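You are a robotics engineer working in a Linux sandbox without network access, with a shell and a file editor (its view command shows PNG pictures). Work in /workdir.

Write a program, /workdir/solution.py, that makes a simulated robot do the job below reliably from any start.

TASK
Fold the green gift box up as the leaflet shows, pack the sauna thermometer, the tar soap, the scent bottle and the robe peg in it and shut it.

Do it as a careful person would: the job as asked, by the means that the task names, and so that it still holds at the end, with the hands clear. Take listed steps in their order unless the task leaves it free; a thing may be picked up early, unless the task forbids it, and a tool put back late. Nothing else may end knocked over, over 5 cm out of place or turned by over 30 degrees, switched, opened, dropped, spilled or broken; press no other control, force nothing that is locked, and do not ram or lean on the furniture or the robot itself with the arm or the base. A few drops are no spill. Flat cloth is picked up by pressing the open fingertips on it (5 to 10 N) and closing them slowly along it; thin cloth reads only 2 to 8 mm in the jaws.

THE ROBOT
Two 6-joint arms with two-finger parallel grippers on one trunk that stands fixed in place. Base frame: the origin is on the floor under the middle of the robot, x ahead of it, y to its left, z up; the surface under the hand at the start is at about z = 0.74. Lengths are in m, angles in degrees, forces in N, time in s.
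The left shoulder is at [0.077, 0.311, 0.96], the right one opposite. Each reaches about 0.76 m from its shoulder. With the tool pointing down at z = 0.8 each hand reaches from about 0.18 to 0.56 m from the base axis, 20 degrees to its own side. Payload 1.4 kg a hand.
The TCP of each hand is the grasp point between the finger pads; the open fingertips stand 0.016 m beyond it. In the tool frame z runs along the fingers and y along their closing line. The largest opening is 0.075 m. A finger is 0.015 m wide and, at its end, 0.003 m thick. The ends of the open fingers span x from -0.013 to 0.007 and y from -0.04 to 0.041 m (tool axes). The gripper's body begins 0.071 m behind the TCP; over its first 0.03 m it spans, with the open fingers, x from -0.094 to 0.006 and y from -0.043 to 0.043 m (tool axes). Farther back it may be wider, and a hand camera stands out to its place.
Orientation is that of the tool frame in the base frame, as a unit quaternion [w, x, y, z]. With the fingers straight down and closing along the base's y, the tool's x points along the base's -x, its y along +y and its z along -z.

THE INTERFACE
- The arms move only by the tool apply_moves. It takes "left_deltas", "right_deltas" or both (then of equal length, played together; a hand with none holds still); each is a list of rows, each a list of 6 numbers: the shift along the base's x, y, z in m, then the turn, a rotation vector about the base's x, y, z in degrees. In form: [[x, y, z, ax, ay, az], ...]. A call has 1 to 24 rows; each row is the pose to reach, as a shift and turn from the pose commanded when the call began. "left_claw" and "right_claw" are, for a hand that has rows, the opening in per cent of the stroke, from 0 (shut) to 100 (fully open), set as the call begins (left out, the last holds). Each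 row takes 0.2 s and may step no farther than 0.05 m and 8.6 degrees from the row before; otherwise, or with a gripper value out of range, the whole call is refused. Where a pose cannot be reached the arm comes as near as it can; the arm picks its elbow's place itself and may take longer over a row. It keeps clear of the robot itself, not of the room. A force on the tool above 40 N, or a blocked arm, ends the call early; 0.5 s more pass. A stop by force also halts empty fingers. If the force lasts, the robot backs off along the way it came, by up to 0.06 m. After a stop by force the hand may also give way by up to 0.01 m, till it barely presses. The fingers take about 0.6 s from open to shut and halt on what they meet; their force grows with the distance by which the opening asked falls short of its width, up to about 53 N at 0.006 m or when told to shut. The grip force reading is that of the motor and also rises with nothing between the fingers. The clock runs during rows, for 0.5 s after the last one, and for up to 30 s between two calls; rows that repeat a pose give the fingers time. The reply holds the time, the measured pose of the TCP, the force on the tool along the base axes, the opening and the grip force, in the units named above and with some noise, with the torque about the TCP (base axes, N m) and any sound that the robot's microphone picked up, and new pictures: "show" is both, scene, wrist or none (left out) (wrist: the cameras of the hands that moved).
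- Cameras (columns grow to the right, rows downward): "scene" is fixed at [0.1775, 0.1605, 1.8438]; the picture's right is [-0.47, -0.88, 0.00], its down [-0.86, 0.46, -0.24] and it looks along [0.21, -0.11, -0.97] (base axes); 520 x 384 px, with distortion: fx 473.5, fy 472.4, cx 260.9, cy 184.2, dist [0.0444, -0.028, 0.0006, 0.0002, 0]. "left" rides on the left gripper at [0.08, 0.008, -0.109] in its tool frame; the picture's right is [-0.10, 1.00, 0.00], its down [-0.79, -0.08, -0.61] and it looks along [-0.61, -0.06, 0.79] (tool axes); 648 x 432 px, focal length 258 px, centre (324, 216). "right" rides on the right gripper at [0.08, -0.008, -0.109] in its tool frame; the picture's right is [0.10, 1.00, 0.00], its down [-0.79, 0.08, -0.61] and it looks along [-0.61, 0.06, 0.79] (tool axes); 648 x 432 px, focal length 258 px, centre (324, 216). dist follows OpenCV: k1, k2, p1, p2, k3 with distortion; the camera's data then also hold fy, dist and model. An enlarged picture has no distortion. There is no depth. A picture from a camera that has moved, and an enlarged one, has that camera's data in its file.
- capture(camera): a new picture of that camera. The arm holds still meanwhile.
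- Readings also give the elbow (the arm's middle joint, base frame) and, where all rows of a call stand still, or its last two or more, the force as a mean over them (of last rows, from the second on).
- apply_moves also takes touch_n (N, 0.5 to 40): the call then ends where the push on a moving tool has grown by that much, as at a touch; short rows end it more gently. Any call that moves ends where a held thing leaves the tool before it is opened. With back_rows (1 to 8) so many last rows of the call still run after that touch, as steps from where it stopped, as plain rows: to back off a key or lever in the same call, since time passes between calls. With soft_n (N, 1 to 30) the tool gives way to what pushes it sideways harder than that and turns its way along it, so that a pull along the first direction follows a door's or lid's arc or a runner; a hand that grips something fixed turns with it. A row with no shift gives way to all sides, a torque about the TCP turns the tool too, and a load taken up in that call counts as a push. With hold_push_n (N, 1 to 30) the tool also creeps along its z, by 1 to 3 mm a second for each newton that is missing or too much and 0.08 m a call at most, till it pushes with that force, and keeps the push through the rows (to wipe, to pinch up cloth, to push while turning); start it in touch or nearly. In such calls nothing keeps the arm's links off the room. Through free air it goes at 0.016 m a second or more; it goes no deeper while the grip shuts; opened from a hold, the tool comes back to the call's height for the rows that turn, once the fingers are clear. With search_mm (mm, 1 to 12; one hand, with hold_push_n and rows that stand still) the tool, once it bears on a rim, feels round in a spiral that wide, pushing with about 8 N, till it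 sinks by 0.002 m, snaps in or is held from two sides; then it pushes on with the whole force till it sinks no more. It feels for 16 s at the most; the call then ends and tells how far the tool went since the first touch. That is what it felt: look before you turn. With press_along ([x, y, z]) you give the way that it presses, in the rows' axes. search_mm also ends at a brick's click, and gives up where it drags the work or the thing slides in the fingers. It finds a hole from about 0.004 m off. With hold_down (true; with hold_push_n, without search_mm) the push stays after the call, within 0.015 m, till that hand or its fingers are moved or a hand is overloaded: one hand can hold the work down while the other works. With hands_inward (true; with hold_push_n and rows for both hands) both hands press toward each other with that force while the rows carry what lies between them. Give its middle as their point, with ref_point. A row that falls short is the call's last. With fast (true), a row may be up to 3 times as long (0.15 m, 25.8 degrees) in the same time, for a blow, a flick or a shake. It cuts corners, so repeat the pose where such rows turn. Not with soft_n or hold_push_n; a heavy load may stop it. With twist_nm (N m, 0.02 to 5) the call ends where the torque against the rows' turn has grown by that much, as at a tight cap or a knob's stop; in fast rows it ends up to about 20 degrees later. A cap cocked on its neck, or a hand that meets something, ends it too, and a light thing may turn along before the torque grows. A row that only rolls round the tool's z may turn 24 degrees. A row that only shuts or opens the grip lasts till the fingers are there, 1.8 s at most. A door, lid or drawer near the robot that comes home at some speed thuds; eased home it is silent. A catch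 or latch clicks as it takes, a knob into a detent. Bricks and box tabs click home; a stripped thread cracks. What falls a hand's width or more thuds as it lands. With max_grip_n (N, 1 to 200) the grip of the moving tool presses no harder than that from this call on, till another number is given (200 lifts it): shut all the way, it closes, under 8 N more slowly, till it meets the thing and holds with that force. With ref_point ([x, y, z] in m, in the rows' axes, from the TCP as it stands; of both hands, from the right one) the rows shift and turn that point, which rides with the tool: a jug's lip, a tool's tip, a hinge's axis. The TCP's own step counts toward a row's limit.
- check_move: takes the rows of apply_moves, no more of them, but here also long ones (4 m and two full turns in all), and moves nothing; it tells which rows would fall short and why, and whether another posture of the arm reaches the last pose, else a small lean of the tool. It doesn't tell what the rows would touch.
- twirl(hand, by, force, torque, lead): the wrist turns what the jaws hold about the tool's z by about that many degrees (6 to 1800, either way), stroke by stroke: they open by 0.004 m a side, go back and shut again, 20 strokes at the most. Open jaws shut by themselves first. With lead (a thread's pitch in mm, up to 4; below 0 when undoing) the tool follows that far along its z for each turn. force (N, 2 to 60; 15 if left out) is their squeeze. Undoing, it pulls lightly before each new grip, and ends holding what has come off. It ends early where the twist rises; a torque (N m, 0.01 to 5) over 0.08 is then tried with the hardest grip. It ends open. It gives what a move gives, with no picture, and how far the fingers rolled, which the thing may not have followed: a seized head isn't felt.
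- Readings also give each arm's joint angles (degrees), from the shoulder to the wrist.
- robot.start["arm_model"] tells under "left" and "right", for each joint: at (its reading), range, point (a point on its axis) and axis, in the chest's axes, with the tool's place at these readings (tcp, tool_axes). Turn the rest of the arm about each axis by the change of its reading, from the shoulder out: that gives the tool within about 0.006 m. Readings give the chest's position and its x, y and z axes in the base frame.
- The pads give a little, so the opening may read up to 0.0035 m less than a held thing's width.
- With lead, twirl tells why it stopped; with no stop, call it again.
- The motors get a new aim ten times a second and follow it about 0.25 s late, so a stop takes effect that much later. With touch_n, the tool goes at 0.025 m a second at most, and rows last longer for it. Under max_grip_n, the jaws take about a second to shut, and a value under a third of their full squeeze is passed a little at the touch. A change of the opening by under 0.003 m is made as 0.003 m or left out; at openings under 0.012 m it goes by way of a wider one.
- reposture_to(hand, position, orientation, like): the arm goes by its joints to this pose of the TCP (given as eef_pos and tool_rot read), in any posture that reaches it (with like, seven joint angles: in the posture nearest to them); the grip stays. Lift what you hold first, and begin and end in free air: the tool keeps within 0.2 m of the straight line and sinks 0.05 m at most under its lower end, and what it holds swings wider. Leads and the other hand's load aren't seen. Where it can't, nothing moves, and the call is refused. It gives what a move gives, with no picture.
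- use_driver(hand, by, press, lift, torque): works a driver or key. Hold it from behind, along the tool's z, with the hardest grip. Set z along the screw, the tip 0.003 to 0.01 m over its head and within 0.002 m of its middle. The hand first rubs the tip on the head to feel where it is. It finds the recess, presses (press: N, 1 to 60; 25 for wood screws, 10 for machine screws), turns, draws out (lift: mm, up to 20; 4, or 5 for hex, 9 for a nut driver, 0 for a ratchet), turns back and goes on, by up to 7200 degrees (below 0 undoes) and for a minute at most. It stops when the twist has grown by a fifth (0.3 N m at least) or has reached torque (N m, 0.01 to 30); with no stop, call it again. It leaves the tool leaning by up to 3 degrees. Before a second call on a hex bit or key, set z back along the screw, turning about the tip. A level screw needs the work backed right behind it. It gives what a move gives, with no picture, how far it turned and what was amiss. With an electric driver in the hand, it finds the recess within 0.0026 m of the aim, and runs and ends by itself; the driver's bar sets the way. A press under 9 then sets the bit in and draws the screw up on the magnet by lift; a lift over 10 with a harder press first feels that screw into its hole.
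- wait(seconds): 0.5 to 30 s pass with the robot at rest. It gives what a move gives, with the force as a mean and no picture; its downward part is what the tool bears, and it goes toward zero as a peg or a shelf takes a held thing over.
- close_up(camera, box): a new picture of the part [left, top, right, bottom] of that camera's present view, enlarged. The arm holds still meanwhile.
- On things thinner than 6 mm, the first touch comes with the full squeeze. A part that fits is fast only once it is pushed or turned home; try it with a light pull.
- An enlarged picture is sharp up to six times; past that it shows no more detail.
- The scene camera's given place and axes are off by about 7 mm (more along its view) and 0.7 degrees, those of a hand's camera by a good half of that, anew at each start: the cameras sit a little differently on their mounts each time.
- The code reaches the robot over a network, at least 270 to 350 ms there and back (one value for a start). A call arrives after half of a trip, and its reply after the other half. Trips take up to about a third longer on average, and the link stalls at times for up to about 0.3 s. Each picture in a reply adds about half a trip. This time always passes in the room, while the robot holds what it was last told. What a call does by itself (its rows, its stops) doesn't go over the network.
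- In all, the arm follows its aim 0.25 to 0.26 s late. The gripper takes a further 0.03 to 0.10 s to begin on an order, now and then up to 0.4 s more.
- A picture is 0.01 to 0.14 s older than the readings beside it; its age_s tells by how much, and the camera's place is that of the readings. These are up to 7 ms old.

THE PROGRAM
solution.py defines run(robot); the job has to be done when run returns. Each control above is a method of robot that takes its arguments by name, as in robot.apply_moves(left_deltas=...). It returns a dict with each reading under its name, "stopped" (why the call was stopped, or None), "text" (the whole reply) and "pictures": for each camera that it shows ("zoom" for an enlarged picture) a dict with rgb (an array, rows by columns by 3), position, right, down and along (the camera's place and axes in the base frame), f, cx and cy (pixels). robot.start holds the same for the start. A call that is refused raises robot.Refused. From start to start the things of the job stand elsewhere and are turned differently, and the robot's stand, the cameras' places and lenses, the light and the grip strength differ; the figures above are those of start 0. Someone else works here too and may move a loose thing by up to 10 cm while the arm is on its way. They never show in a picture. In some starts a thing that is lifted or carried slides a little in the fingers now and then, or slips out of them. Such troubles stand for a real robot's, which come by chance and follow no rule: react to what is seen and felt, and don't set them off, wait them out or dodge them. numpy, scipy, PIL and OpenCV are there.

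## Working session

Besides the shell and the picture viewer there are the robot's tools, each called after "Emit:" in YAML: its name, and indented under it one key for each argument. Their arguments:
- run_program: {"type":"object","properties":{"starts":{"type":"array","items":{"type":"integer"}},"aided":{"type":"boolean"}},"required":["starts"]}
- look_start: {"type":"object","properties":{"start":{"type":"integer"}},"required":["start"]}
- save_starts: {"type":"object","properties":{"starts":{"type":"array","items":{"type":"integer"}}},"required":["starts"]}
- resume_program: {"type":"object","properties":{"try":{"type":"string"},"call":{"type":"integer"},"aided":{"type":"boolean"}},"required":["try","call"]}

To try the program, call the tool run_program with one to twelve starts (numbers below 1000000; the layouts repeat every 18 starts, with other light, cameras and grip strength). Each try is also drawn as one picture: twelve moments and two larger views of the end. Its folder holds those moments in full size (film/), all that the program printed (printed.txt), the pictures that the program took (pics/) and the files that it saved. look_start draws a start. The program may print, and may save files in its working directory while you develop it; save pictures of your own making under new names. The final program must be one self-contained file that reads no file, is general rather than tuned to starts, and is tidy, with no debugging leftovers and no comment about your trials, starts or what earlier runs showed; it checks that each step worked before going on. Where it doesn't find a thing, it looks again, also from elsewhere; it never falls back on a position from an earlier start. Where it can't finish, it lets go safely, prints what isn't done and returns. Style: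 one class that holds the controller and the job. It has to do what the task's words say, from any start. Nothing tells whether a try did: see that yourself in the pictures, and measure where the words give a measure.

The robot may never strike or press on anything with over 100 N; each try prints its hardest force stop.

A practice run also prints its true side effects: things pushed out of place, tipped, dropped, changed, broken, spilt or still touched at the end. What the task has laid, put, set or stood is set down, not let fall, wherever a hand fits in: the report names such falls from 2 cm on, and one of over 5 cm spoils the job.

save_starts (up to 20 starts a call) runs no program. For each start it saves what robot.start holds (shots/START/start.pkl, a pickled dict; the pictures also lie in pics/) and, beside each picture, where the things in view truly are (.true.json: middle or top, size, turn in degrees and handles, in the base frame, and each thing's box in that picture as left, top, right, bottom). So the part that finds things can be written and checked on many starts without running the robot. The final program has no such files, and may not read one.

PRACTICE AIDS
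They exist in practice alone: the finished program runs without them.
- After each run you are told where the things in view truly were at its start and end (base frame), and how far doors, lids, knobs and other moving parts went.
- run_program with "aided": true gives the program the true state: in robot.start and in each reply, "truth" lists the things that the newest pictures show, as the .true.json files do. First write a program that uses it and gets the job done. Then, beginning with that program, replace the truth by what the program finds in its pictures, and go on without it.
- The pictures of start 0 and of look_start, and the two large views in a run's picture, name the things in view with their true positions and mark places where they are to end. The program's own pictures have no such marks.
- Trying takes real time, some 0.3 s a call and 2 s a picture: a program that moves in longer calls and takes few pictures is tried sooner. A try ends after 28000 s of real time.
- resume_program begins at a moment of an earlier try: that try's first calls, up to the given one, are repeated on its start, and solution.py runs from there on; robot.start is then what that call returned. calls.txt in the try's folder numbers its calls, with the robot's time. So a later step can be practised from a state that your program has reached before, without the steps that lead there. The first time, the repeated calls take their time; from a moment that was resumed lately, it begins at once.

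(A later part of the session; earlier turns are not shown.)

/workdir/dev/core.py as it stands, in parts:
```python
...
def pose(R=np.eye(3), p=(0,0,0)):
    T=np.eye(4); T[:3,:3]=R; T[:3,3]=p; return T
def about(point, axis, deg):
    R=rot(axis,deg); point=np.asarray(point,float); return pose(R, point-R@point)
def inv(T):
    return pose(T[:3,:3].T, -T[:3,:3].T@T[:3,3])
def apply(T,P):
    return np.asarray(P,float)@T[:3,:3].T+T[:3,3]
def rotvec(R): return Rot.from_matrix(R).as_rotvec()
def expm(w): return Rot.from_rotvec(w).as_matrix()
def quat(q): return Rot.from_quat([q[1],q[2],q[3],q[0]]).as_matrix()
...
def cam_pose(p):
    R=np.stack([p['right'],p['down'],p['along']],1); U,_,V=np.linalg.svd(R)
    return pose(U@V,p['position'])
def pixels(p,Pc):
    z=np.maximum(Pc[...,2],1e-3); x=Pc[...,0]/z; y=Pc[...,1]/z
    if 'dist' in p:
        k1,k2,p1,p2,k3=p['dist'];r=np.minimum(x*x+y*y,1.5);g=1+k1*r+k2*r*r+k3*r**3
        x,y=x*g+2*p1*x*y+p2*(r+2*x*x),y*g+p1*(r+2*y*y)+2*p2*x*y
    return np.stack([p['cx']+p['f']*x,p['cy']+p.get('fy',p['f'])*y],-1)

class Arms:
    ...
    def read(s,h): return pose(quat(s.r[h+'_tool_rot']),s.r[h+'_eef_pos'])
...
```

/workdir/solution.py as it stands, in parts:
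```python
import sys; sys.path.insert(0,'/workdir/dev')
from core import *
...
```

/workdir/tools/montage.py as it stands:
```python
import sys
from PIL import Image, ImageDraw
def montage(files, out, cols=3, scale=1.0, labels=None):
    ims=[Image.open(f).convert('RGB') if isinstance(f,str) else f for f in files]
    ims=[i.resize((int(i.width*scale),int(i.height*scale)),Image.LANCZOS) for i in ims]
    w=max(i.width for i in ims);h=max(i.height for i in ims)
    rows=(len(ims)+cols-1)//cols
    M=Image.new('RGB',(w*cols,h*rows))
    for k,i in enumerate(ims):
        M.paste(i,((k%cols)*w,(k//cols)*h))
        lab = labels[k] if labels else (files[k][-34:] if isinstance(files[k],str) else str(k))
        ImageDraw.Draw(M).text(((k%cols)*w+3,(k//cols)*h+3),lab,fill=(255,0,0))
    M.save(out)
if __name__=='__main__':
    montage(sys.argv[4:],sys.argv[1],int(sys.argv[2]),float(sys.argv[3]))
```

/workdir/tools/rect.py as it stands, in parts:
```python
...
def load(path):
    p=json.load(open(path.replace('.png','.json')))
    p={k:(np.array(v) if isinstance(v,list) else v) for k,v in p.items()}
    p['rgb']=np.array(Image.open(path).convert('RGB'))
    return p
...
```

Emit:
run_program:
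  starts: [0]
  aided: true

```text
start 0: the program ran to its end; ended at 97 s after 32 calls; force stops 0; side effects: none; picture: runs/005_start0/film.png
truly, at the start (base frame, m): green gift box middle [0.347, 0.009, 0.741], turned -166.0 degrees; sauna thermometer middle [0.52, 0.206, 0.752], turned 115.0 degrees; green gift box inside top [0.348, 0.008, 0.743], turned -166.0 degrees; tar soap middle [0.466, 0.365, 0.752], turned -55.0 degrees; scent bottle middle [0.255, -0.38, 0.752], turned -120.0 degrees; robe peg middle [0.385, -0.379, 0.755], turned 104.0 degrees; green gift box lid middle [0.396, -0.191, 0.741], turned to 0.0 degrees (shut 90.0, open 0.0); green gift box right lid wing middle [0.285, -0.222, 0.741], turned to 0.0 degrees (shut 90.0, open 0.0); green gift box back wall middle [0.372, -0.094, 0.741], turned to -0.0 degrees (shut 90.0, open 0.0); green gift box right back ear middle [0.25, -0.123, 0.741], turned to 0.0 degrees (shut 90.0, open 0.0); green gift box lid flap middle [0.419, -0.284, 0.741], turned to 0.0 degrees (shut 90.0, open 0.0); green gift box left lid wing middle [0.509, -0.167, 0.741], turned to 0.0 degrees (shut 90.0, open 0.0); green gift box left back ear middle [0.494, -0.063, 0.741], turned to 0.0 degrees (shut 90.0, open 0.0); green gift box right side middle [0.225, -0.021, 0.741], turned to 0.0 degrees (shut 90.0, open 0.0); green gift box left side middle [0.469, 0.039, 0.741], turned to 0.0 degrees (shut 90.0, open 0.0); green gift box front wall middle [0.322, 0.112, 0.741], turned to -0.0 degrees (shut 90.0, open 0.0)
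truly, at the end (base frame, m): green gift box middle [0.347, 0.009, 0.741], turned -166.0 degrees; sauna thermometer middle [0.52, 0.206, 0.752], turned 115.0 degrees; green gift box inside top [0.348, 0.008, 0.743], turned -166.0 degrees; tar soap middle [0.466, 0.365, 0.752], turned -55.0 degrees; scent bottle middle [0.255, -0.38, 0.752], turned -120.0 degrees; robe peg middle [0.385, -0.379, 0.755], turned 104.0 degrees; green gift box right lid wing middle [0.285, -0.222, 0.741], turned to 0.0 degrees (shut 90.0, open 0.0); green gift box lid flap middle [0.419, -0.284, 0.741], turned to 0.0 degrees (shut 90.0, open 0.0); green gift box lid middle [0.396, -0.191, 0.741], turned to 0.0 degrees (shut 90.0, open 0.0); green gift box right back ear middle [0.25, -0.123, 0.741], turned to 0.0 degrees (shut 90.0, open 0.0); green gift box back wall middle [0.372, -0.094, 0.741], turned to -0.0 degrees (shut 90.0, open 0.0); green gift box inner wall middle [0.309, 0.165, 0.741], turned to -0.0 degrees (shut 90.0, open 0.0); green gift box wall top middle [0.316, 0.139, 0.741], turned to -0.0 degrees (shut 90.0, open 0.0); green gift box left front ear middle [0.444, 0.143, 0.741], turned to -0.0 degrees (shut 90.0, open 0.0); green gift box right side middle [0.225, -0.021, 0.741], turned to 0.0 degrees (shut 90.0, open 0.0); green gift box left lid wing middle [0.509, -0.167, 0.741], turned to 0.0 degrees (shut 90.0, open 0.0)
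truly, parts that move: green gift box lid turns from 90 (shut) to 0 (open) degrees: 0 at the start, 0 to 0 on the way, 0 at the end; green gift box right lid wing turns from 90 (shut) to 0 (open) degrees: 0 at the start, 0 to 0 on the way, 0 at the end; green gift box back wall turns from 90 (shut) to 0 (open) degrees: -0 at the start, -0 to -0 on the way, -0 at the end; green gift box right back ear turns from 90 (shut) to 0 (open) degrees: 0 at the start, 0 to 0 on the way, 0 at the end; green gift box lid flap turns from 90 (shut) to 0 (open) degrees: 0 at the start, 0 to 0 on the way, 0 at the end; green gift box left lid wing turns from 90 (shut) to 0 (open) degrees: 0 at the start, 0 to 0 on the way, 0 at the end; green gift box left back ear turns from 90 (shut) to 0 (open) degrees: 0 at the start, 0 to 0 on the way, 0 at the end; green gift box right side turns from 90 (shut) to 0 (open) degrees: 0 at the start, 0 to 0 on the way, 0 at the end
 [-22.7312  49.7033 -33.2143] [ -14.4024   20.2642 -110.056 ] [47.4 78.5 24.  82.7 73.2 44.4] [-5.7 -5.3 -0.9] [ 0.1576 -0.2928 -0.3676]
right 11 [-37.4528  35.7742 -30.8936] [  19.5153   14.2536 -110.9577] [59.6 53.6 64.  59.1 87.5 75. ] [ 2.2  3.4 -0.2] [ 0.6356 -0.234  -0.4265]
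right 12 [-111.0902   87.6483  -37.5104] [ 39.3967   1.7265 -32.1079] [ 56.3  34.4 101.1  28.7  98.  117.5] [ 2.3  5.6 -0.8] [0.2348 0.2867 0.2941]
right 13 [-104.162    85.4403  -28.9062] [ -1.6495  27.5025 -43.8184] [55.2 55.2 64.  70.4 73.1 42.5] [-4.5 -5.   0.5] [-0.4402  0.498  -0.2062]
left 0 [0.8763 0.7261 4.0445] [-0.4953 -0.4147  0.3391] [ 44.3  53.9  73.5  31.4  89.  -34.1] [-3.8  5.2  1.1] [ 0.0528 -0.6562  0.2693]
left 1 [-2.9422 -1.3952 -5.0421] [ 0.4552  0.7281 -0.7359] [ 41.1  38.8 101.7  12.2  95.  -19.8] [ 3.4 -3.3 -1.2] [-0.0073  0.0677  0.1884]
left 2 [-0.2021 -0.4918 -3.4067] [ 0.3683  0.0205 -0.6956] [ 37.   34.5 112.2  25.1 102.2  42. ] [ 2.1 -3.2 -1.3] [ 0.3226  0.2032 -0.18  ]
left 3 [1.3397 2.7366 4.5222] [-0.1572 -0.4175  0.7013] [ 44.8  60.7  42.2  65.3  83.4 -69.4] [-5.   5.9 -0.4] [-0.5326 -0.1521  0.0304]
left 4 [-1.2699 -1.9925 -2.1691] [ 0.0621  0.8856 -0.8556] [ 40.9  31.3  99.2  46.4  98.2 -35.8] [ 3.4 -3.9  0.5] [ 0.4915 -0.3938  0.1249]
left 5 [ 0.6386 -0.8413  5.4704] [ 0.022  -0.86   -0.5009] [29.  64.7 48.9 69.  79.9 62.3] [ 0.2 -0.8  0.7] [-0.1288 -0.2304  0.0773]
left 6 [ 0.0804 -0.2671 -3.2889] [-0.0258  1.1467  0.4967] [ 32.2  28.6 109.   15.3 106.   57.1] [ 2.5 -2.  -1.1] [-0.4991  0.0671 -0.4308]
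left 7 [0.8885 3.1488 2.2599] [ 0.113  -0.3671  0.6285] [ 34.5  29.7 104.3  39.2  88.2   2.7] [-2.6  2.5  0.1] [ 0.2013 -0.3014  0.1495]
left 8 [-0.6531 -0.674   5.2318] [ 0.4994 -0.3941  0.2744] [ 31.1  73.3  30.1  81.5  67.6 -64.6] [-7.   3.9  0.7] [ 0.1207  0.0959 -0.1899]
left 9 [ 0.0624  0.6522 -4.5423] [0.3257 1.0727 0.1575] [ 50.2  32.1  96.1  40.9 102.5 -64.4] [ 2.9 -3.   0.6] [ 0.0751 -0.5415  0.2903]
left 10 [-0.4453 -1.1133  1.9105] [ 0.3811 -0.2446 -0.7751] [47.9 45.5 91.  41.2 88.6 38.3] [ 0.3 -1.3  0.3] [-0.1132  0.1524 -0.4056]
left 11 [1.6874 2.4347 3.0146] [ 0.1372 -0.4314  0.5911] [50.3 50.  65.7 64.1 73.1 27.3] [-3.8  4.1 -0.9] [-0.3835  0.0555  0.1784]
left 12 [-1.7467 -2.4035 -3.588 ] [-0.0553  0.68    0.0368] [ 49.5  53.2  62.5  55.3 104.7  -3. ] [ 3.7 -5.2  0.4] [-0.0615  0.2795  0.1775]
left 13 [-0.2242  0.5618 -3.027 ] [ 0.7318  0.2808 -0.6826] [23.1 47.3 91.  39.7 77.4 31.3] [ 2.1 -1.6 -0.8] [ 0.0057 -0.0023 -0.0206]
```

```bash
cd /workdir; head -12 runs/005_start0/printed.txt; cat runs/005_start0/calls.txt | head -18
```

```text
right 0 [ 3.4077 -0.8573  3.5026] [ 0.2623 -1.1937  0.1656] [25.6 73.1 47.2 79.  70.1 54.2] [-7.5 -4.3  1.1] [ 0.1801 -0.1465 -0.2223]
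right 1 [-0.5809  0.6829 -5.5655] [-0.5725  1.1253 -0.3443] [18.6 35.9 98.2 27.1 67.1 29.9] [ 3.3  1.5 -0.8] [-0.475   0.2225 -0.3363]
right 2 [3.4576 1.2626 5.868 ] [ 0.6238 -0.3828  0.1049] [ 34.4  39.7 108.3  19.4  69.3  51.5] [-0.8 -1.4  1.3] [0.0007 0.6929 0.2337]
right 3 [ 1.923   1.8645 -4.221 ] [-0.1319  0.0839 -0.4434] [ 38.8  30.6  94.5  41.5  70.2 -80.3] [ 3.8  1.1 -0.3] [ 0.4372 -0.4593 -0.3542]
right 4 [-0.4893 -0.3843  3.6903] [0.3212 0.147  0.418 ] [ 46.4  44.1  92.8  27.3  99.2 -35.6] [-2.2 -3.5  1.8] [-0.24   -0.4816 -0.5658]
right 5 [ 0.8329 -0.2976  2.8956] [ 0.504  -0.0562  0.2035] [ 53.1  46.3  67.6  49.2 101.3  29.1] [-0.7 -1.8  0. ] [ 0.0276  0.3213 -0.4525]
right 6 [ 1.34    2.2178 -3.0619] [-0.266  -0.2946 -0.3549] [ 43.6  43.   87.3  44.1  84.7 -63.3] [ 3.   2.3 -0.6] [0.4918 0.3557 0.1811]
right 7 [ 1.4766  0.4441 -3.6339] [0.2039 0.6411 0.2441] [ 49.1  38.1  97.2  45.8  97.4 -43.5] [ 3.1  3.2 -1.4] [-0.1183  0.0391 -0.0448]
right 8 [3.0896 3.3974 6.7247] [ 0.0351 -1.0088  0.5895] [ 39.2  41.   96.5  36.9  81.3 -18.8] [-0.6  0.7  0.5] [ 0.3023 -0.152  -0.206 ]
right 9 [ 3.2969 -1.3226  3.289 ] [ 0.3619 -1.1089  0.311 ] [46.5 68.5 45.4 75.1 70.9 62.6] [-4.8 -4.2  0.3] [ 0.0776  0.3542 -0.0602]
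right 10 [-22.7312  49.7033 -33.2143] [ -14.4024   20.2642 -110.056 ] [47.4 78.5 24.  82.7 73.2 44.4] [-5.7 -5.3 -0.9] [ 0.1576 -0.2928 -0.3676]
right 11 [-37.4528  35.7742 -30.8936] [  19.5153   14.2536 -110.9577] [59.6 53.6 64.  59.1 87.5 75. ] [ 2.2  3.4 -0.2] [ 0.6356 -0.234  -0.4265]
1 1.3 s apply_moves
2 3.9 s apply_moves
3 6.8 s apply_moves
4 9.2 s apply_moves
5 14.4 s apply_moves
6 17.0 s apply_moves
7 20.0 s apply_moves
8 23.8 s apply_moves
9 25.6 s apply_moves
10 28.0 s apply_moves
11 31.6 s apply_moves
12 33.5 s apply_moves
13 35.5 s apply_moves
14 38.1 s apply_moves
15 41.7 s apply_moves
16 45.7 s apply_moves
17 47.2 s apply_moves
18 52.2 s apply_moves
```

View /workdir/runs/005_start0/film.png

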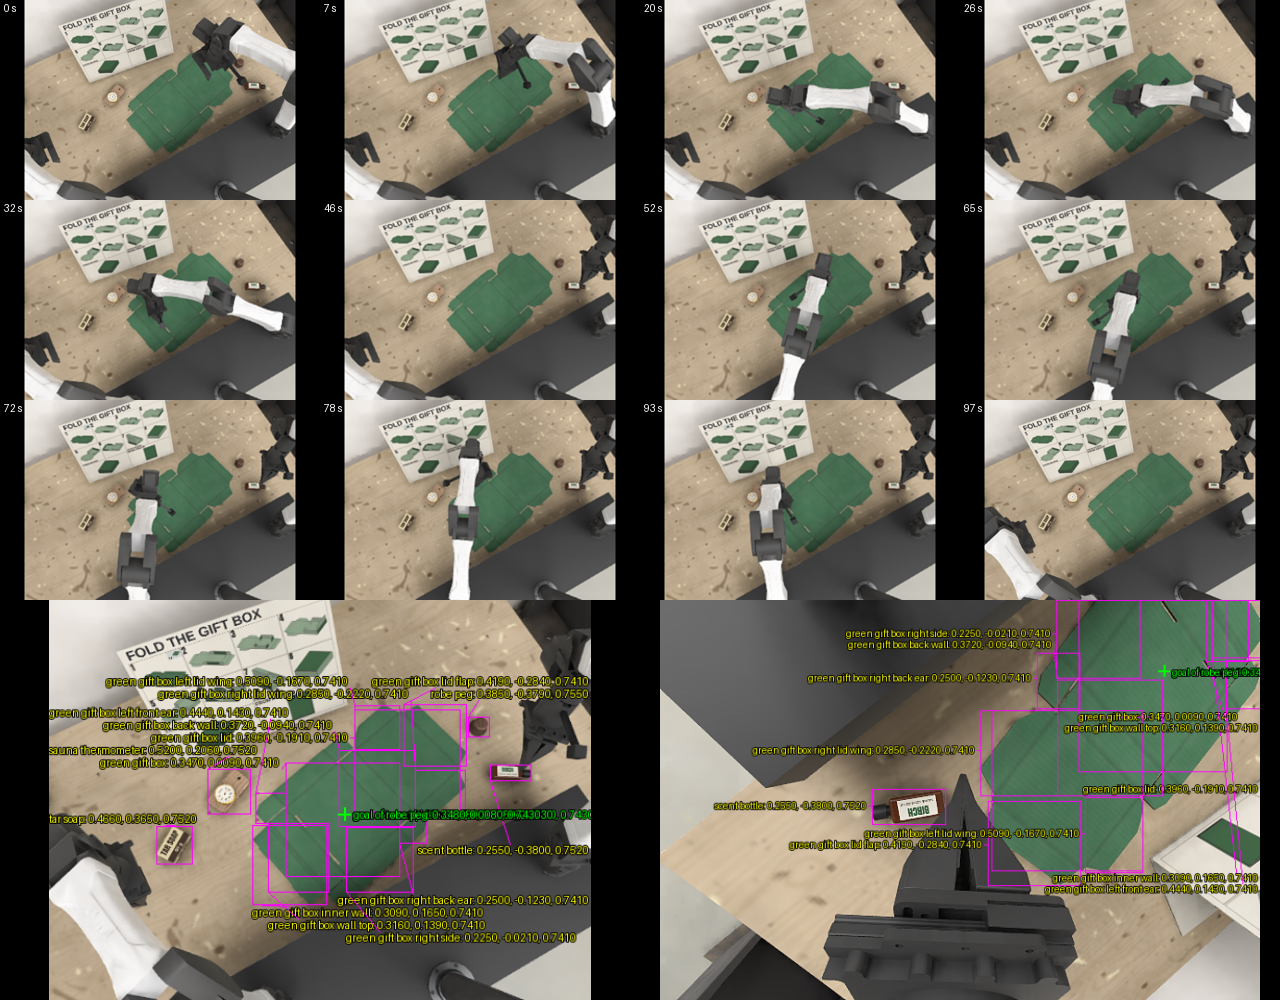

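```bash
cd /workdir; cat > dev/boxmodel.py <<'EOF'
from core import *
from scipy import ndimage
TH=0.003
def mirror(P): return [(-x,y) for x,y in P][::-1]
def sym(P): return P+mirror(P)
def _panels():
    # name: parent, pivot (x, y), axis, outline in mm in the flat blank (counter-clockwise)
    P={'base':(None,None,None,sym([(101.5,-81.5),(101.5,81.5)])),
       'front':('base',(0,-81.5),-X,sym([(103.6,-129.6),(103.6,-86),(101.5,-81.5)])),
       'top':('front',(0,-129.6),-X,sym([(99.3,-136.3),(99.7,-129.6)])),
       'inner':('top',(0,-136.3),-X,sym([(39,-183),(41,-186),(72,-186),(74,-183),(96.5,-183),(99.3,-136.3)])),
       'back':('base',(0,81.5),X,sym([(101.5,81.5),(101.5,129.7)])),
       'lid':('back',(0,129.7),X,sym([(97.7,129.7),(97.7,282.7)])),
       'flap':('lid',(0,282.7),X,sym([(92,282.7),(80.5,322.4)]))}
    for s,n in ((1,'R'),(-1,'L')):
        f=(lambda Q:Q) if s>0 else mirror
        P['side'+n]=('base',(101.5*s,0),-Y*s,f([(101.5,-79),(150,-79),(150,79),(101.5,79)]))
        P['fear'+n]=('side'+n,(0,-78.2),-X,f([(105.2,-138.6),(138.4,-138.6),(148.2,-119.5),(148.2,-79),(105.2,-79)]))
        P['bear'+n]=('side'+n,(0,78.2),X,f([(105,79),(148.2,79),(148.2,114.5),(138,133.7),(105,133.7)]))
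        P['wing'+n]=('lid',(97.2*s,0),-Y*s,f([(97.7,136.3),(105,137.5),(113,142.5),(121,151),(129,163.5),(137.2,179.5),(137.2,261),(97.7,276)]))
    return {k:(a,None if b is None else np.array([b[0],b[1],TH*500])/1000,c,np.array(d)/1000) for k,(a,b,c,d) in P.items()}
PANELS=_panels()
NAMES={'front wall':'front','wall top':'top','inner wall':'inner','back wall':'back','lid':'lid','lid flap':'flap','right side':'sideR','left side':'sideL','right front ear':'fearR','left front ear':'fearL','right back ear':'bearR','left back ear':'bearL','right lid wing':'wingR','left lid wing':'wingL'}
def frames(ang):
    F={}
    for k,(par,pv,ax,_) in PANELS.items():
        F[k]=np.eye(4) if par is None else F[par]@about(pv,ax,ang.get(k,0.))
    return F
def greenness(rgb):
    f=rgb.astype(np.float32)
    return (f[...,1]-f[...,0])/(f[...,1]+f[...,0]+12)
def flat_outline(gap=0.003):
    """points and outward normals on the blank's free edge"""
    polys=[(p[3]*1000).astype(np.float32) for p in PANELS.values()]
    pts=[];nrm=[]
    for *_,O in PANELS.values():
        for a,b in zip(O,np.roll(O,-1,0)):
            L=np.linalg.norm(b-a); n=np.array([b[1]-a[1],a[0]-b[0]])/L; m=max(1,int(L/gap))
            for t in (np.arange(m)+.5)/m:
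                p=a+(b-a)*t
                if all(cv2.pointPolygonTest(Q,tuple(map(float,(p+n*d)*1000)),False)<0 for Q in polys for d in (.001,.004,.007)):
                    pts.append(p);nrm.append(n)
    return np.array(pts),np.array(nrm)
OUT,OUTN=flat_outline()
def sample(img,uv):
    return ndimage.map_coordinates(img,[uv[...,1]-.5,uv[...,0]-.5],order=1,mode='nearest')
def fit_flat(pic,T,prior=(0.02,0.1),draw=None,th=TH):
    """T: box frame in the camera frame, refined."""
    rgb=pic['rgb'].astype(np.float32); H,W=rgb.shape[:2]
    G=cv2.GaussianBlur(greenness(rgb),(0,0),.7); V=rgb.mean(2); D=cv2.GaussianBlur(rgb[...,0]-rgb[...,1],(0,0),.6)
    T0=T.copy()
    for reach in (30,20,12,8,5,4,3,3):
        P=np.c_[OUT,np.full(len(OUT),th)]; N=np.c_[OUTN,np.zeros(len(OUT))]
        eye=inv(T)[:3,3]
        P[((eye-P)*N).sum(1)>0,2]=0
        Pc=apply(T,P); uv=pixels(pic,Pc)
        t=pixels(pic,apply(T,P+np.cross(Z,N)*.001))-uv; n=np.c_[t[:,1],-t[:,0]]/np.linalg.norm(t,axis=1)[:,None]
        n*=np.sign(((pixels(pic,apply(T,P+N*.001))-uv)*n).sum(1))[:,None]
        ok=(Pc[:,2]>.03)&(uv>3).all(1)&(uv<[W-3,H-3]).all(1)
        s=np.arange(-reach-3,reach+3.01,.5)
        L=uv[:,None]+n[:,None]*s[None,:,None]
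        g=sample(G,L); d=sample(D,L)
        score=(d[:,8:-4]-d[:,4:-8])*((g[:,:-12]>.06)&(g[:,12:]<-.035))
        score=score*((L[:,12:]>1).all(2)&(L[:,12:]<[W-1,H-1]).all(2))
        k=np.clip(score.argmax(1),1,score.shape[1]-2); i=np.arange(len(k))
        a,b,c=score[i,k-1],score[i,k],score[i,k+1]
        off=s[6:-6][k]+.25*np.clip((a-c)/np.minimum(a-2*b+c,-1e-6),-1,1)
        ok&=b>8
        if ok.sum()<20: return T,0,9,None
        P,n,tgt=P[ok],n[ok],(uv+n*off[:,None])[ok]
        for it in range(5):
            Pc=apply(T,P); uv=pixels(pic,Pc); r=((tgt-uv)*n).sum(1)
            J=np.stack([((pixels(pic,Pc+1e-5*e)-uv)*n).sum(1)/1e-5 for e in np.eye(3)],1)
            J=np.c_[J,np.cross(Pc,J)]
            w=1/(1+(r/max(.6,reach/5))**2)
            E=T@inv(T0); e0=np.r_[E[:3,3],rotvec(E[:3,:3])]
            Lp=np.diag([1/prior[0]**2]*3+[1/prior[1]**2]*3)
            Hs=J.T@(J*w[:,None])+Lp
            dx=np.linalg.solve(Hs,J.T@(w*r)-Lp@e0)
            T=pose(expm(dx[3:]),dx[:3])@T
    if draw is not None:
        for u in pixels(pic,apply(T,np.c_[OUT,np.full(len(OUT),th)])): 
            if 0<u[0]<W and 0<u[1]<H: draw[int(u[1]),int(u[0])]=(255,255,0)
        for u in tgt: 
            if 0<u[0]<W and 0<u[1]<H: draw[int(u[1]),int(u[0])]=(255,0,0)
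    return T,(np.abs(r)<1).sum(),np.sqrt((w*r*r).sum()/w.sum()),np.linalg.inv(Hs)
EOF
cat > dev/cal1.py <<'EOF'
import sys,pickle; sys.path[:0]=['/workdir/dev','/workdir/tools']
from boxmodel import *
from montage import montage
from PIL import Image
st,D=pickle.load(open(sys.argv[1],'rb'))
ims=[]
for d in D:
    p=d['pic']; C=cam_pose(p); dr=p['rgb'].copy()
    T,n,rms,cov=fit_flat(p,inv(C)@d['B'],draw=dr)
    Ct=d['B']@inv(T); Tt=Ct@inv(C)@d['read']
    d['true']=Tt; d['n']=n; d['cov']=cov; d['T']=T
    w=rotvec(Tt[:3,:3]@d['read'][:3,:3].T)
    print(d['h'],n,'%.2f'%rms,'pos',np.round((Tt[:3,3]-d['read'][:3,3])*1000,1),'rot',np.round(np.degrees(w),1),'tool',np.round(np.degrees(w@d['read'][:3,:3]),1),np.round((Tt[:3,3]-d['read'][:3,3])@d['read'][:3,:3]*1000,1),d['q'])
    ims.append(Image.fromarray(dr))
pickle.dump((st,D),open(sys.argv[1].replace('.pkl','2.pkl'),'wb'))
montage(ims[:3]+ims[14:17],'/workdir/view/a.png',3)
EOF
python3 dev/cal1.py runs/005_start0/cal.pkl
```

```text
right 107 0.16 pos [-1.  -4.1  2.2] rot [-0.2  0.6  2.3] tool [ 1.5  0.2 -1.8] [-0.3 -4.2 -2.2] [25.6 73.1 47.2 79.  70.1 54.2]
right 201 0.17 pos [-3.9 -2.9 -4.8] rot [-1.5  0.6  2.2] tool [ 1.4  1.5 -1.8] [ 3.9 -5.1  2.2] [18.6 35.9 98.2 27.1 67.1 29.9]
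right 114 0.13 pos [-1.4 -7.1 -3.2] rot [-1.5  0.2  2.1] tool [ 1.8  0.6 -1.7] [-0.7 -7.8  0.1] [ 34.4  39.7 108.3  19.4  69.3  51.5]
right 229 0.17 pos [ 4.8 -6.7 -3.2] rot [-1.8  0.2  1.9] tool [-1.8  1.1 -1.6] [ 8.8 -0.3  0. ] [ 38.8  30.6  94.5  41.5  70.2 -80.3]
right 134 0.16 pos [ 3.3 -7.7 -0.8] rot [-2.6  0.8  2.2] tool [-0.7  2.  -2.8] [ 7.3 -4.2  1.1] [ 46.4  44.1  92.8  27.3  99.2 -35.6]
right 200 0.18 pos [ 0.5 -9.9 -3.7] rot [-2.6  0.8  2.3] tool [ 1.2  1.6 -2.9] [ 4.4 -9.3  2.5] [ 53.1  46.3  67.6  49.2 101.3  29.1]
right 210 0.19 pos [ 3.8 -5.1 -1.6] rot [-2.1  0.7  2.5] tool [-1.6  1.7 -2.4] [ 6.2 -2.1  0.9] [ 43.6  43.   87.3  44.1  84.7 -63.3]
right 218 0.21 pos [ 5.2 -6.4  0.5] rot [-2.   0.9  2.3] tool [-0.7  1.8 -2.5] [ 6.6 -4.9  0.6] [ 49.1  38.1  97.2  45.8  97.4 -43.5]
right 214 0.17 pos [ 2.  -7.6 -0.4] rot [-1.9  0.6  2.7] tool [ 0.1  2.2 -2.5] [ 5.4 -5.6 -1. ] [ 39.2  41.   96.5  36.9  81.3 -18.8]
right 183 0.25 pos [ 0.8 -7.2 -0.8] rot [-1.   0.5  2.4] tool [ 1.9  0.1 -1.8] [-3.  -6.7 -0.4] [46.5 68.5 45.4 75.1 70.9 62.6]
right 142 0.20 pos [ -5.2 -15.8  -8.9] rot [-2.5  1.8  2.3] tool [ 2.9  2.2 -1.3] [  3.6 -16.8   7.8] [47.4 78.5 24.  82.7 73.2 44.4]
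right 276 0.20 pos [5.6 3.3 7.2] rot [ 0.4 -1.5  2.4] tool [-0.7 -1.2 -2.5] [-4.4  5.2 -7. ] [59.6 53.6 64.  59.1 87.5 75. ]
right 289 0.27 pos [-4.6 -3.9 -6.3] rot [-2.5  0.3  2.6] tool [ 1.4 -1.2 -3.1] [-1.3 -7.6  4.2] [ 56.3  34.4 101.1  28.7  98.  117.5]
right 211 0.24 pos [ 2.1 -7.8 -1.9] rot [-1.4 -0.   2.3] tool [ 2.   0.5 -1.7] [-1.  -8.2  0.9] [55.2 55.2 64.  70.4 73.1 42.5]
left 0 9.00 pos [-0.  0. -0.] rot [ 0.  0. -0.] tool [0. 0. 0.] [ 0. -0.  0.] [ 44.3  53.9  73.5  31.4  89.  -34.1]
left 0 9.00 pos [-0. -0.  0.] rot [ 0.  0. -0.] tool [0. 0. 0.] [ 0. -0. -0.] [ 41.1  38.8 101.7  12.2  95.  -19.8]
left 0 9.00 pos [ 0. -0.  0.] rot [-0.  0. -0.] tool [0. 0. 0.] [-0. -0. -0.] [ 37.   34.5 112.2  25.1 102.2  42. ]
left 28 0.37 pos [ 3.7 -5.7  2.1] rot [ 0.4 -1.1  2.4] tool [-1.3  1.2 -2. ] [-3.8  6.  -0.5] [ 44.8  60.7  42.2  65.3  83.4 -69.4]
left 50 0.32 pos [-1.4 -2.3 10.4] rot [ 1.  -2.4  0.8] tool [-2.6  0.5 -0.8] [ -1.4  -0.3 -10.6] [ 40.9  31.3  99.2  46.4  98.2 -35.8]
left 0 9.00 pos [ 0. -0.  0.] rot [ 0. -0.  0.] tool [-0. -0. -0.] [-0. -0. -0.] [29.  64.7 48.9 69.  79.9 62.3]
left 0 9.00 pos [0. 0. 0.] rot [ 0.  0. -0.] tool [-0.  0.  0.] [-0. -0. -0.] [ 32.2  28.6 109.   15.3 106.   57.1]
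left 0 9.00 pos [ 0. -0.  0.] rot [-0.  0.  0.] tool [ 0.  0. -0.] [-0. -0.  0.] [ 34.5  29.7 104.3  39.2  88.2   2.7]
left 32 0.34 pos [ 3.6  0.7 -4.8] rot [ 1.3 -0.3  0.4] tool [-0.3  1.2 -0.6] [2.3 4.5 3.3] [ 31.1  73.3  30.1  81.5  67.6 -64.6]
left 33 0.33 pos [ 6.6 -1.6  7.9] rot [ 0.3 -0.3  1.4] tool [-0.   0.8 -1.2] [ 2.   8.5 -5.7] [ 50.2  32.1  96.1  40.9 102.5 -64.4]
left 0 9.00 pos [-0. -0.  0.] rot [ 0. -0.  0.] tool [-0. -0. -0.] [ 0. -0. -0.] [47.9 45.5 91.  41.2 88.6 38.3]
left 0 9.00 pos [ 3.  -1.5 -5.2] rot [ 0.6 -2.   1.3] tool [-1.2 -1.9 -1. ] [-4.   1.1  4.5] [50.3 50.  65.7 64.1 73.1 27.3]
left 0 9.00 pos [ 0. -0.  0.] rot [-0. -0.  0.] tool [-0. -0. -0.] [-0.  0. -0.] [ 49.5  53.2  62.5  55.3 104.7  -3. ]
left 0 9.00 pos [-0. -0. -0.] rot [-0.  0.  0.] tool [ 0.  0. -0.] [ 0. -0.  0.] [23.1 47.3 91.  39.7 77.4 31.3]
```

View /workdir/view/a.png

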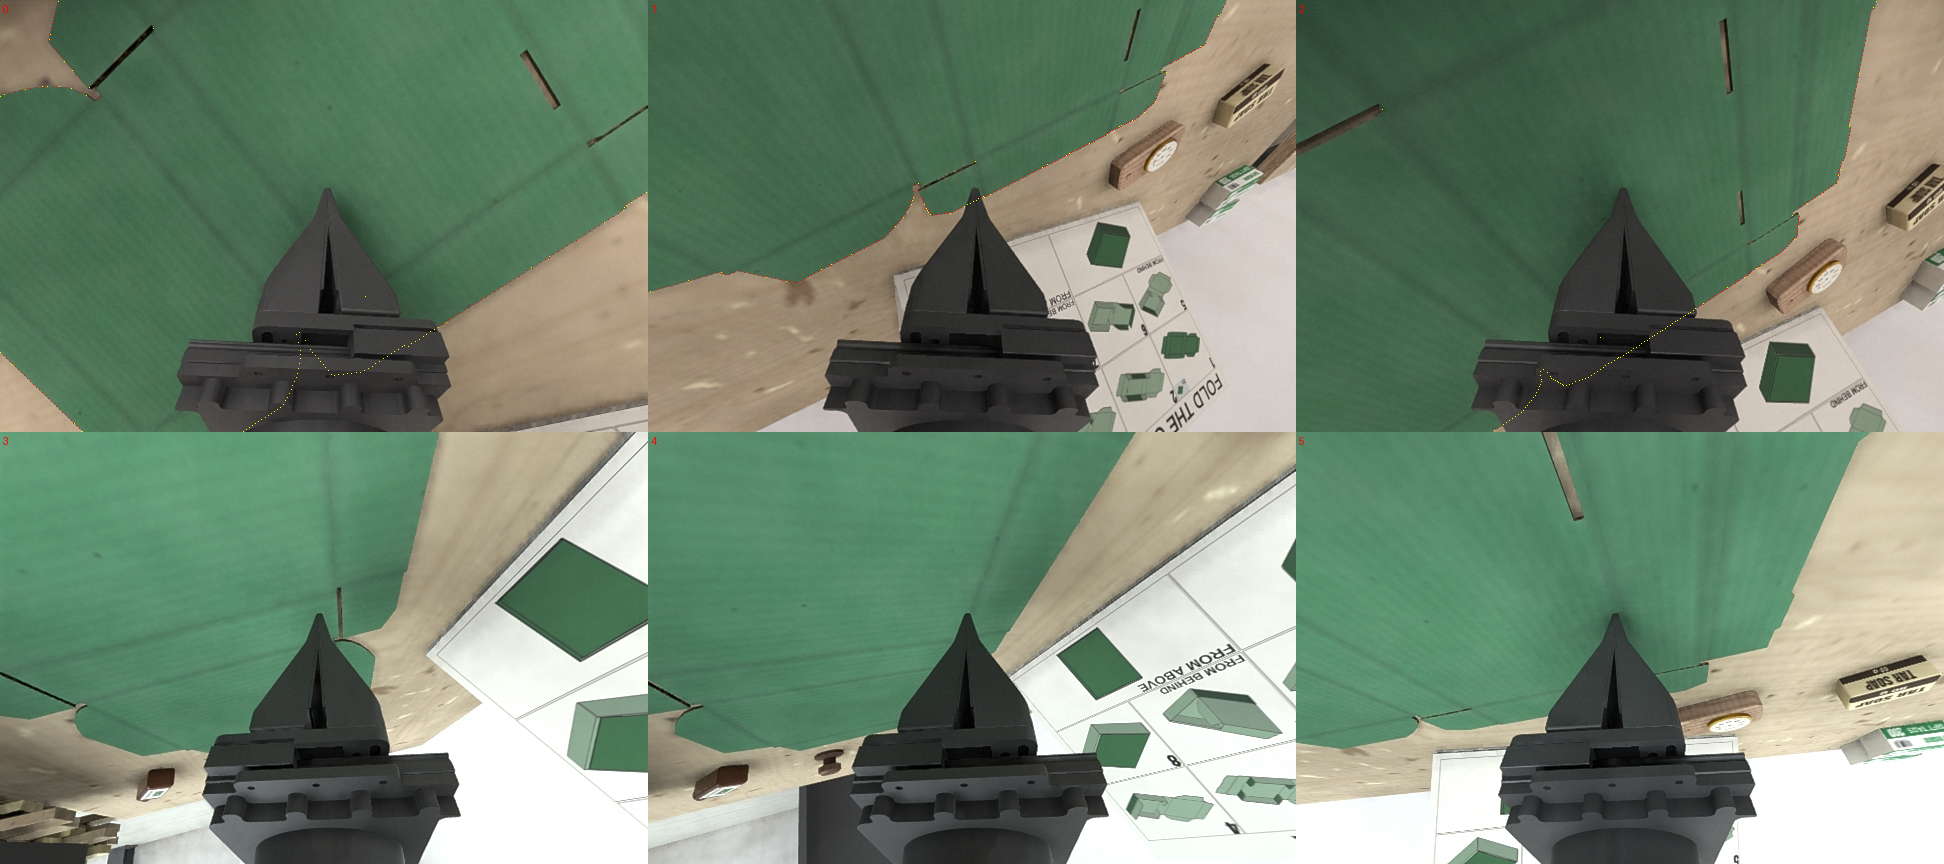

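```bash
cd /workdir; python3 - <<'EOF'
import pickle,numpy as np
np.set_printoptions(precision=3,suppress=True,linewidth=200)
import sys; sys.path.insert(0,'dev')
from boxmodel import *
for s in range(18):
    st=pickle.load(open(f'shots/{s}/start.pkl','rb'))
    o=[]
    for h in ('left','right'):
        im=st['pictures'][h]['rgb'].astype(float)
        g=im[350:420,240:400].reshape(-1,3).mean(0)
        o.append((g/g[1]).round(2)); o.append(g[1].round())
        n=im/(g/g[1]); G=greenness(n)
        o.append(np.array([np.median(G[G>.1]),np.median(G[G<-.02])]))
    C=inv(pose(quat(st['left_tool_rot']),st['left_eef_pos']))@cam_pose(st['pictures']['left'])
    print(s,*o,st['pictures']['left']['f'],st['pictures']['right']['f'],st['pictures']['left']['rgb'].shape,C[:3,3],C[:3,2], st['chest position'], 'dist' in st['pictures']['left'])
EOF
```

```text
0 [0.95 1.   1.01] 61.0 [ 0.1921 -0.0495] [1.04 1.   0.98] 44.0 [ 0.2048 -0.0429] 257.6 257.6 (432, 648, 3) [ 0.0801  0.0073 -0.1097] [-0.6098 -0.0606  0.7902] [0.0, 0.0002, 0.9599] False
1 [1.05 1.   0.91] 66.0 [ 0.2037 -0.0412] [1.06 1.   0.89] 62.0 [ 0.2086 -0.0403] 257.6 257.6 (432, 648, 3) [ 0.0795  0.0074 -0.1093] [-0.6093 -0.0599  0.7906] [-0.0002, -0.0001, 0.96] False
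2 [0.97 1.   1.03] 54.0 [ 0.2006 -0.0492] [0.99 1.   1.03] 62.0 [ 0.2033 -0.0448] 257.6 257.6 (432, 648, 3) [ 0.0799  0.0077 -0.1089] [-0.6095 -0.0599  0.7905] [0.0, -0.0, 0.96] False
3 [1.05 1.   0.98] 55.0 [ 0.2009 -0.043 ] [1.07 1.   0.98] 48.0 [ 0.2015 -0.0403] 257.6 257.6 (432, 648, 3) [ 0.0802  0.0086 -0.1094] [-0.6096 -0.0588  0.7905] [0.0001, 0.0, 0.96] False
4 [1.05 1.   0.93] 62.0 [ 0.1905 -0.0558] [0.99 1.   1.05] 66.0 [ 0.2013 -0.0454] 257.6 257.6 (432, 648, 3) [ 0.0796  0.0083 -0.1091] [-0.6079 -0.0617  0.7916] [0.0002, 0.0, 0.96] False
5 [1.03 1.   0.98] 54.0 [ 0.2021 -0.0447] [1.06 1.   0.94] 49.0 [ 0.2041 -0.0436] 257.6 257.6 (432, 648, 3) [ 0.0796  0.0072 -0.109 ] [-0.6082 -0.0585  0.7916] [-0.0001, 0.0, 0.96] False
6 [0.98 1.   0.99] 47.0 [ 0.2038 -0.0484] [0.98 1.   1.  ] 47.0 [ 0.2021 -0.0497] 257.6 257.6 (432, 648, 3) [ 0.0806  0.0072 -0.1091] [-0.6094 -0.06    0.7906] [0.0001, -0.0002, 0.96] False
7 [1.05 1.   0.98] 62.0 [ 0.2023 -0.0453] [0.95 1.   1.02] 58.0 [ 0.195  -0.0545] 257.6 257.6 (432, 648, 3) [ 0.0801  0.0073 -0.1089] [-0.6098 -0.0596  0.7903] [0.0001, -0.0, 0.9599] False
8 [1.04 1.   0.94] 52.0 [ 0.2032 -0.0432] [1.01 1.   0.94] 67.0 [ 0.2023 -0.0452] 257.6 257.6 (432, 648, 3) [ 0.0798  0.0083 -0.1091] [-0.6088 -0.0589  0.7912] [0.0002, 0.0001, 0.96] False
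9 [0.99 1.   1.01] 52.0 [ 0.2002 -0.0502] [0.95 1.   1.01] 81.0 [ 0.2081 -0.0451] 257.6 257.6 (432, 648, 3) [ 0.0803  0.0084 -0.109 ] [-0.6086 -0.0579  0.7914] [0.0001, -0.0003, 0.9599] False
10 [1.02 1.   0.94] 65.0 [ 0.1999 -0.0508] [0.99 1.   0.96] 64.0 [ 0.2005 -0.0503] 257.6 257.6 (432, 648, 3) [ 0.0803  0.0082 -0.1089] [-0.6111 -0.0591  0.7893] [-0.0001, 0.0002, 0.96] False
11 [1.   1.   1.01] 61.0 [ 0.2008 -0.0469] [1.03 1.   1.  ] 61.0 [ 0.2024 -0.0445] 257.6 257.6 (432, 648, 3) [ 0.0804  0.0083 -0.1091] [-0.6098 -0.0588  0.7903] [-0.0001, -0.0, 0.96] False
12 [1.01 1.   0.96] 56.0 [ 0.202  -0.0454] [1.02 1.   0.94] 86.0 [ 0.2108 -0.037 ] 257.6 257.6 (432, 648, 3) [ 0.0799  0.0078 -0.1092] [-0.6088 -0.0609  0.791 ] [0.0002, 0.0002, 0.9599] False
13 [1.06 1.   0.91] 77.0 [ 0.1974 -0.0449] [1.01 1.   0.94] 88.0 [ 0.1983 -0.0463] 257.6 257.6 (432, 648, 3) [ 0.0808  0.0075 -0.1089] [-0.6093 -0.0606  0.7906] [0.0001, -0.0002, 0.9601] False
14 [0.98 1.   0.99] 84.0 [ 0.2004 -0.0509] [1.06 1.   0.98] 44.0 [ 0.2047 -0.0412] 257.6 257.6 (432, 648, 3) [ 0.0805  0.0084 -0.1089] [-0.609  -0.0605  0.7909] [-0.0, 0.0001, 0.96] False
15 [1.04 1.   0.97] 55.0 [ 0.2006 -0.0462] [1.07 1.   0.96] 64.0 [ 0.2093 -0.0357] 257.6 257.6 (432, 648, 3) [ 0.0797  0.0084 -0.1093] [-0.6083 -0.0607  0.7914] [-0.0, 0.0, 0.9601] False
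16 [0.98 1.   0.98] 63.0 [ 0.1995 -0.0511] [1.01 1.   1.04] 49.0 [ 0.2042 -0.0452] 257.6 257.6 (432, 648, 3) [ 0.081   0.008  -0.1095] [-0.609  -0.0572  0.7911] [-0.0001, 0.0001, 0.9599] False
17 [1.03 1.   0.97] 58.0 [ 0.2036 -0.0427] [1.   1.   0.99] 57.0 [ 0.202  -0.0468] 257.6 257.6 (432, 648, 3) [ 0.0802  0.0072 -0.1088] [-0.6088 -0.0606  0.791 ] [0.0002, -0.0002, 0.9599] False
```

```bash
cd /workdir; python3 - <<'EOF'
import re
s=open('dev/boxmodel.py').read()
s=s.replace("def fit_flat(pic,T,prior=(0.02,0.1),draw=None,th=TH):","def balanced(pic):\n    im=pic['rgb'].astype(np.float32)\n    g=pic.get('white')\n    if g is None: g=im[350:420,240:400].reshape(-1,3).mean(0)\n    return im*(g[1]/g)\ndef fit_flat(pic,T,prior=(0.02,0.1),draw=None,th=TH):")
s=s.replace("rgb=pic['rgb'].astype(np.float32); H,W","rgb=balanced(pic); H,W").replace("<-.035","<-.02")
open('dev/boxmodel.py','w').write(s)
EOF
python3 dev/cal1.py runs/005_start0/cal.pkl | tail -14
cat > dev/cal2.py <<'EOF'
import sys,pickle; sys.path[:0]=['/workdir/dev','/workdir/tools']
from boxmodel import *
from scipy.optimize import least_squares
st,D=pickle.load(open(sys.argv[1],'rb'))
for th in (0.001,0.0015,0.002,0.003):
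    print(th,np.mean([fit_flat(d['pic'],d['T'],th=th)[2] for d in D[:14]]))
chest=np.eye(4); chest[2,3]=.96
for h in ('right','left'):
    K=Kin(st['arm_model'][h],chest); S=[d for d in D if d['h']==h and d['n']>60]
    def model(x,d,mode):
        q=d['q']; T,p,a=K.fk(q,True); dq=x[:6].copy()
        if mode>=1:
            coms=[(p[1]+p[2])/2,(p[2]+p[3])/2,p[4],apply(T,[-.044,0,-.1])]; ms=[1.4,1.0,.7,.7]; first=[1,2,3,5]
            tau=np.array([sum(a[j]@np.cross(c-p[j],[0,0,-9.81*m]) for c,m,f in zip(coms,ms,first) if f>=j) for j in range(6)])
            dq+=x[15:21]*tau
        if mode>=2: dq+=x[21:27]*np.tanh(tau/.05)
        E=K.fk(q+dq)@inv(T)
        Bw=about(d['B'][:3,3],Z,x[12])@pose(p=[x[13]/1000,x[14]/1000,0])@d['B']
        C=E@cam_pose(d['pic'])@pose(expm(np.radians(x[9:12])),x[6:9]/1000)
        return inv(C)@Bw
    for mode in (0,1,2):
        def res(x,raw=False):
            r=[]
            for d in S:
                Tm=model(x,d,mode); E=d['T']@inv(Tm); e=np.r_[E[:3,3],rotvec(E[:3,:3])]
                if raw: r.append(np.r_[(apply(E,[0,0,.15])-[0,0,.15])*1000,np.degrees(e[3:])]); continue
                C=d['cov']*.3+np.diag([.0005**2]*3+[.002**2]*3)
                r.append(np.linalg.solve(np.linalg.cholesky(C),e))
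            if raw: return np.array(r)
            return np.r_[np.concatenate(r),x[:6]/3,x[6:9]/3,x[9:12]/.4,x[12:15]/.4,x[15:21]/2,x[21:27]/1]
        s=least_squares(res,np.zeros(27),loss='soft_l1')
        print(h,mode,'cost %.1f'%s.cost,'off',s.x[:6].round(2),'mount',s.x[6:12].round(2),'box',s.x[12:15].round(2),'sag',s.x[15:21].round(2),'play',s.x[21:].round(2))
        print(np.abs(res(s.x,True)).mean(0).round(2))
    print(res(s.x,True).round(1))
EOF
python3 dev/cal2.py runs/005_start0/cal2.pkl
```

```text
left 163 0.27 pos [-0.4  4.   9.3] rot [ 0.7 -1.8  1.8] tool [-2.4  0.6 -1. ] [ 1.   2.3 -9.9] [ 44.3  53.9  73.5  31.4  89.  -34.1]
left 173 0.19 pos [-4.4  2.9  9.1] rot [ 0.6 -1.8  1.6] tool [-2.3 -0.1 -0.7] [  0.5   0.  -10.5] [ 41.1  38.8 101.7  12.2  95.  -19.8]
left 176 0.17 pos [-3.3  0.1  7.5] rot [ 0.9 -2.4  0.8] tool [-0.8 -2.5 -0.8] [ 1.3  0.9 -8. ] [ 37.   34.5 112.2  25.1 102.2  42. ]
left 223 0.23 pos [3.4 1.5 8.7] rot [ 0.9 -1.8  1.4] tool [-1.5  1.7 -0.9] [ 1.2  3.8 -8.6] [ 44.8  60.7  42.2  65.3  83.4 -69.4]
left 283 0.21 pos [-0.4 -1.4 10.8] rot [ 0.8 -2.2  0.8] tool [-2.3  0.4 -0.8] [ -0.9   0.9 -10.9] [ 40.9  31.3  99.2  46.4  98.2 -35.8]
left 168 0.20 pos [-2.2 -0.8  4.8] rot [ 1.9 -2.   0.6] tool [-0.4 -2.8 -0.6] [ 3.1  0.4 -4.3] [29.  64.7 48.9 69.  79.9 62.3]
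left 161 0.20 pos [-6.3  0.7  7.7] rot [ 0.8 -1.8  1.8] tool [-0.5 -2.3 -1.2] [ 0.9  1.3 -9.8] [ 32.2  28.6 109.   15.3 106.   57.1]
left 283 0.22 pos [-0.7  2.8  8.4] rot [ 1.2 -2.2  1.3] tool [-2.3 -1.2 -1. ] [ 1.1  1.7 -8.6] [ 34.5  29.7 104.3  39.2  88.2   2.7]
left 240 0.22 pos [4.9 1.9 5.4] rot [ 1.6 -2.   0.5] tool [-2.   1.7 -0.3] [ 0.4  3.2 -6.8] [ 31.1  73.3  30.1  81.5  67.6 -64.6]
left 267 0.19 pos [ 1.  -1.4 12. ] rot [ 0.3 -2.   1.3] tool [-1.6  1.4 -1.2] [  0.4   4.5 -11.2] [ 50.2  32.1  96.1  40.9 102.5 -64.4]
left 225 0.27 pos [-1.7 -0.9  6.1] rot [ 1.  -2.6  0.8] tool [-1.5 -2.5 -0.7] [ 1.5 -1.4 -6.1] [47.9 45.5 91.  41.2 88.6 38.3]
left 239 0.22 pos [1.1 1.7 3.6] rot [ 1.1 -2.7  1.1] tool [-1.9 -2.3 -0.8] [ 0.2  1.  -4. ] [50.3 50.  65.7 64.1 73.1 27.3]
left 179 0.20 pos [-4.6 -1.3  8.9] rot [ 0.5 -2.4  1.1] tool [-2.4 -0.8 -1. ] [ 0.5 -2.  -9.9] [ 49.5  53.2  62.5  55.3 104.7  -3. ]
left 171 0.21 pos [-1.8  2.8  5.1] rot [ 1.8 -1.9  0.8] tool [-1.5 -2.2 -0.4] [ 1.9  2.  -5.5] [23.1 47.3 91.  39.7 77.4 31.3]
0.001 0.18681471573071104
0.0015 0.19102687675099708
0.002 0.193677936836089
0.003 0.1960637576830449
right 0 cost 171.3 off [-0.18  1.39 -1.2   1.71  0.81 -2.24] mount [-0.58  0.46 -4.44  0.06  0.11  0.08] box [-0.39 -1.38 -0.86] sag [0. 0. 0. 0. 0. 0.] play [0. 0. 0. 0. 0. 0.]
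[2.47 2.11 1.14 0.33 0.37 0.21]
right 1 cost 163.4 off [-0.21  1.65 -1.96  1.61  0.8  -2.12] mount [-0.66  0.12 -3.84  0.09  0.09  0.07] box [-0.54 -0.75 -0.54] sag [-0.   -0.03  0.12  0.56  0.32  0.01] play [0. 0. 0. 0. 0. 0.]
[2.34 1.96 1.2  0.29 0.39 0.2 ]
right 2 cost 163.1 off [-0.21  1.46 -1.81  1.63  0.8  -2.16] mount [-0.69  0.04 -3.76  0.09  0.08  0.07] box [-0.5  -0.77 -0.56] sag [-0.   -0.02  0.13  0.44 -0.26  0.01] play [ 0.    0.15 -0.17  0.07  0.08  0.03]
[2.35 1.96 1.22 0.28 0.38 0.2 ]
[[ -0.9  -0.5   2.6  -0.   -0.   -0.2]
 [ -2.9   2.2   0.3   0.   -0.3   0.1]
 [  0.8  -0.2   0.8   0.1  -0.   -0. ]
 [ -0.5   0.4   0.6   0.1   0.2  -0. ]
 [  1.2   0.3   0.5   0.1  -0.1   0. ]
 [  2.   -0.2  -1.1  -0.1  -0.3  -0.1]
 [ -0.2  -0.6  -1.2  -0.   -0.2  -0. ]
 [  0.1   1.5  -0.2   0.1   0.1  -0.1]
 [ -0.8  -0.5   0.4  -0.1  -0.2   0.3]
 [ -0.2  -2.4   0.   -0.1   0.1   0. ]
 [  7.3   6.4  -4.3  -1.6   1.2   0.1]
 [-12.9 -10.3   3.6   1.3  -2.   -1.5]
 [  2.5   1.6   0.2  -0.2  -0.2   0.3]
 [  0.8  -0.4  -1.4   0.2   0.4   0. ]]
left 0 cost 46.6 off [ 1.02 -0.07  0.35 -1.07  2.4   0.98] mount [ 2.    3.11 -8.67 -0.22  0.03 -0.08] box [-0.78  0.24 -0.14] sag [0. 0. 0. 0. 0. 0.] play [0. 0. 0. 0. 0. 0.]
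[0.78 0.72 0.48 0.13 0.14 0.12]
left 1 cost 39.3 off [ 1.03 -0.72  0.28 -1.06  2.34  0.93] mount [ 2.06  1.97 -7.37 -0.22  0.07 -0.04] box [-0.85  0.17 -0.08] sag [0.   0.04 0.   0.55 1.25 0.  ] play [0. 0. 0. 0. 0. 0.]
[0.79 0.66 0.47 0.06 0.14 0.12]
left 2 cost 38.4 off [ 1.04 -0.64  0.25 -1.02  2.35  0.94] mount [ 2.07  1.99 -7.41 -0.2   0.07 -0.04] box [-0.83  0.18 -0.09] sag [ 0.    0.04  0.01  0.55 -0.46  0.  ] play [-0.   -0.07  0.03 -0.05  0.2   0.02]
[0.77 0.63 0.44 0.06 0.13 0.13]
[[-0.7  0.2  1.1 -0.  -0.2  0.1]
 [ 1.  -0.5  0.3  0.1  0.1 -0.2]
 [-0.7  0.3 -0.8  0.1  0.3 -0.1]
 [-0.3  0.7  0.1  0.1 -0.1  0.1]
 [ 1.1 -1.3 -0.1 -0.1  0.1 -0.1]
 [ 0.5  0.8  0.3 -0.   0.1 -0.1]
 [-0.5 -1.1 -1.  -0.  -0.1  0.1]
 [-0.6 -0.5  0.5  0.  -0.1  0.2]
 [-0.1 -1.1 -0.4  0.  -0.  -0.2]
 [-0.9  0.4 -0.3 -0.   0.   0.2]
 [ 0.9  0.9  0.   0.  -0.1 -0.2]
 [-0.9  0.5 -0.4  0.2 -0.2  0.1]
 [ 2.6  0.3  0.7 -0.1 -0.1 -0.1]
 [-0.1 -0.2 -0.3 -0.   0.3 -0. ]]
```

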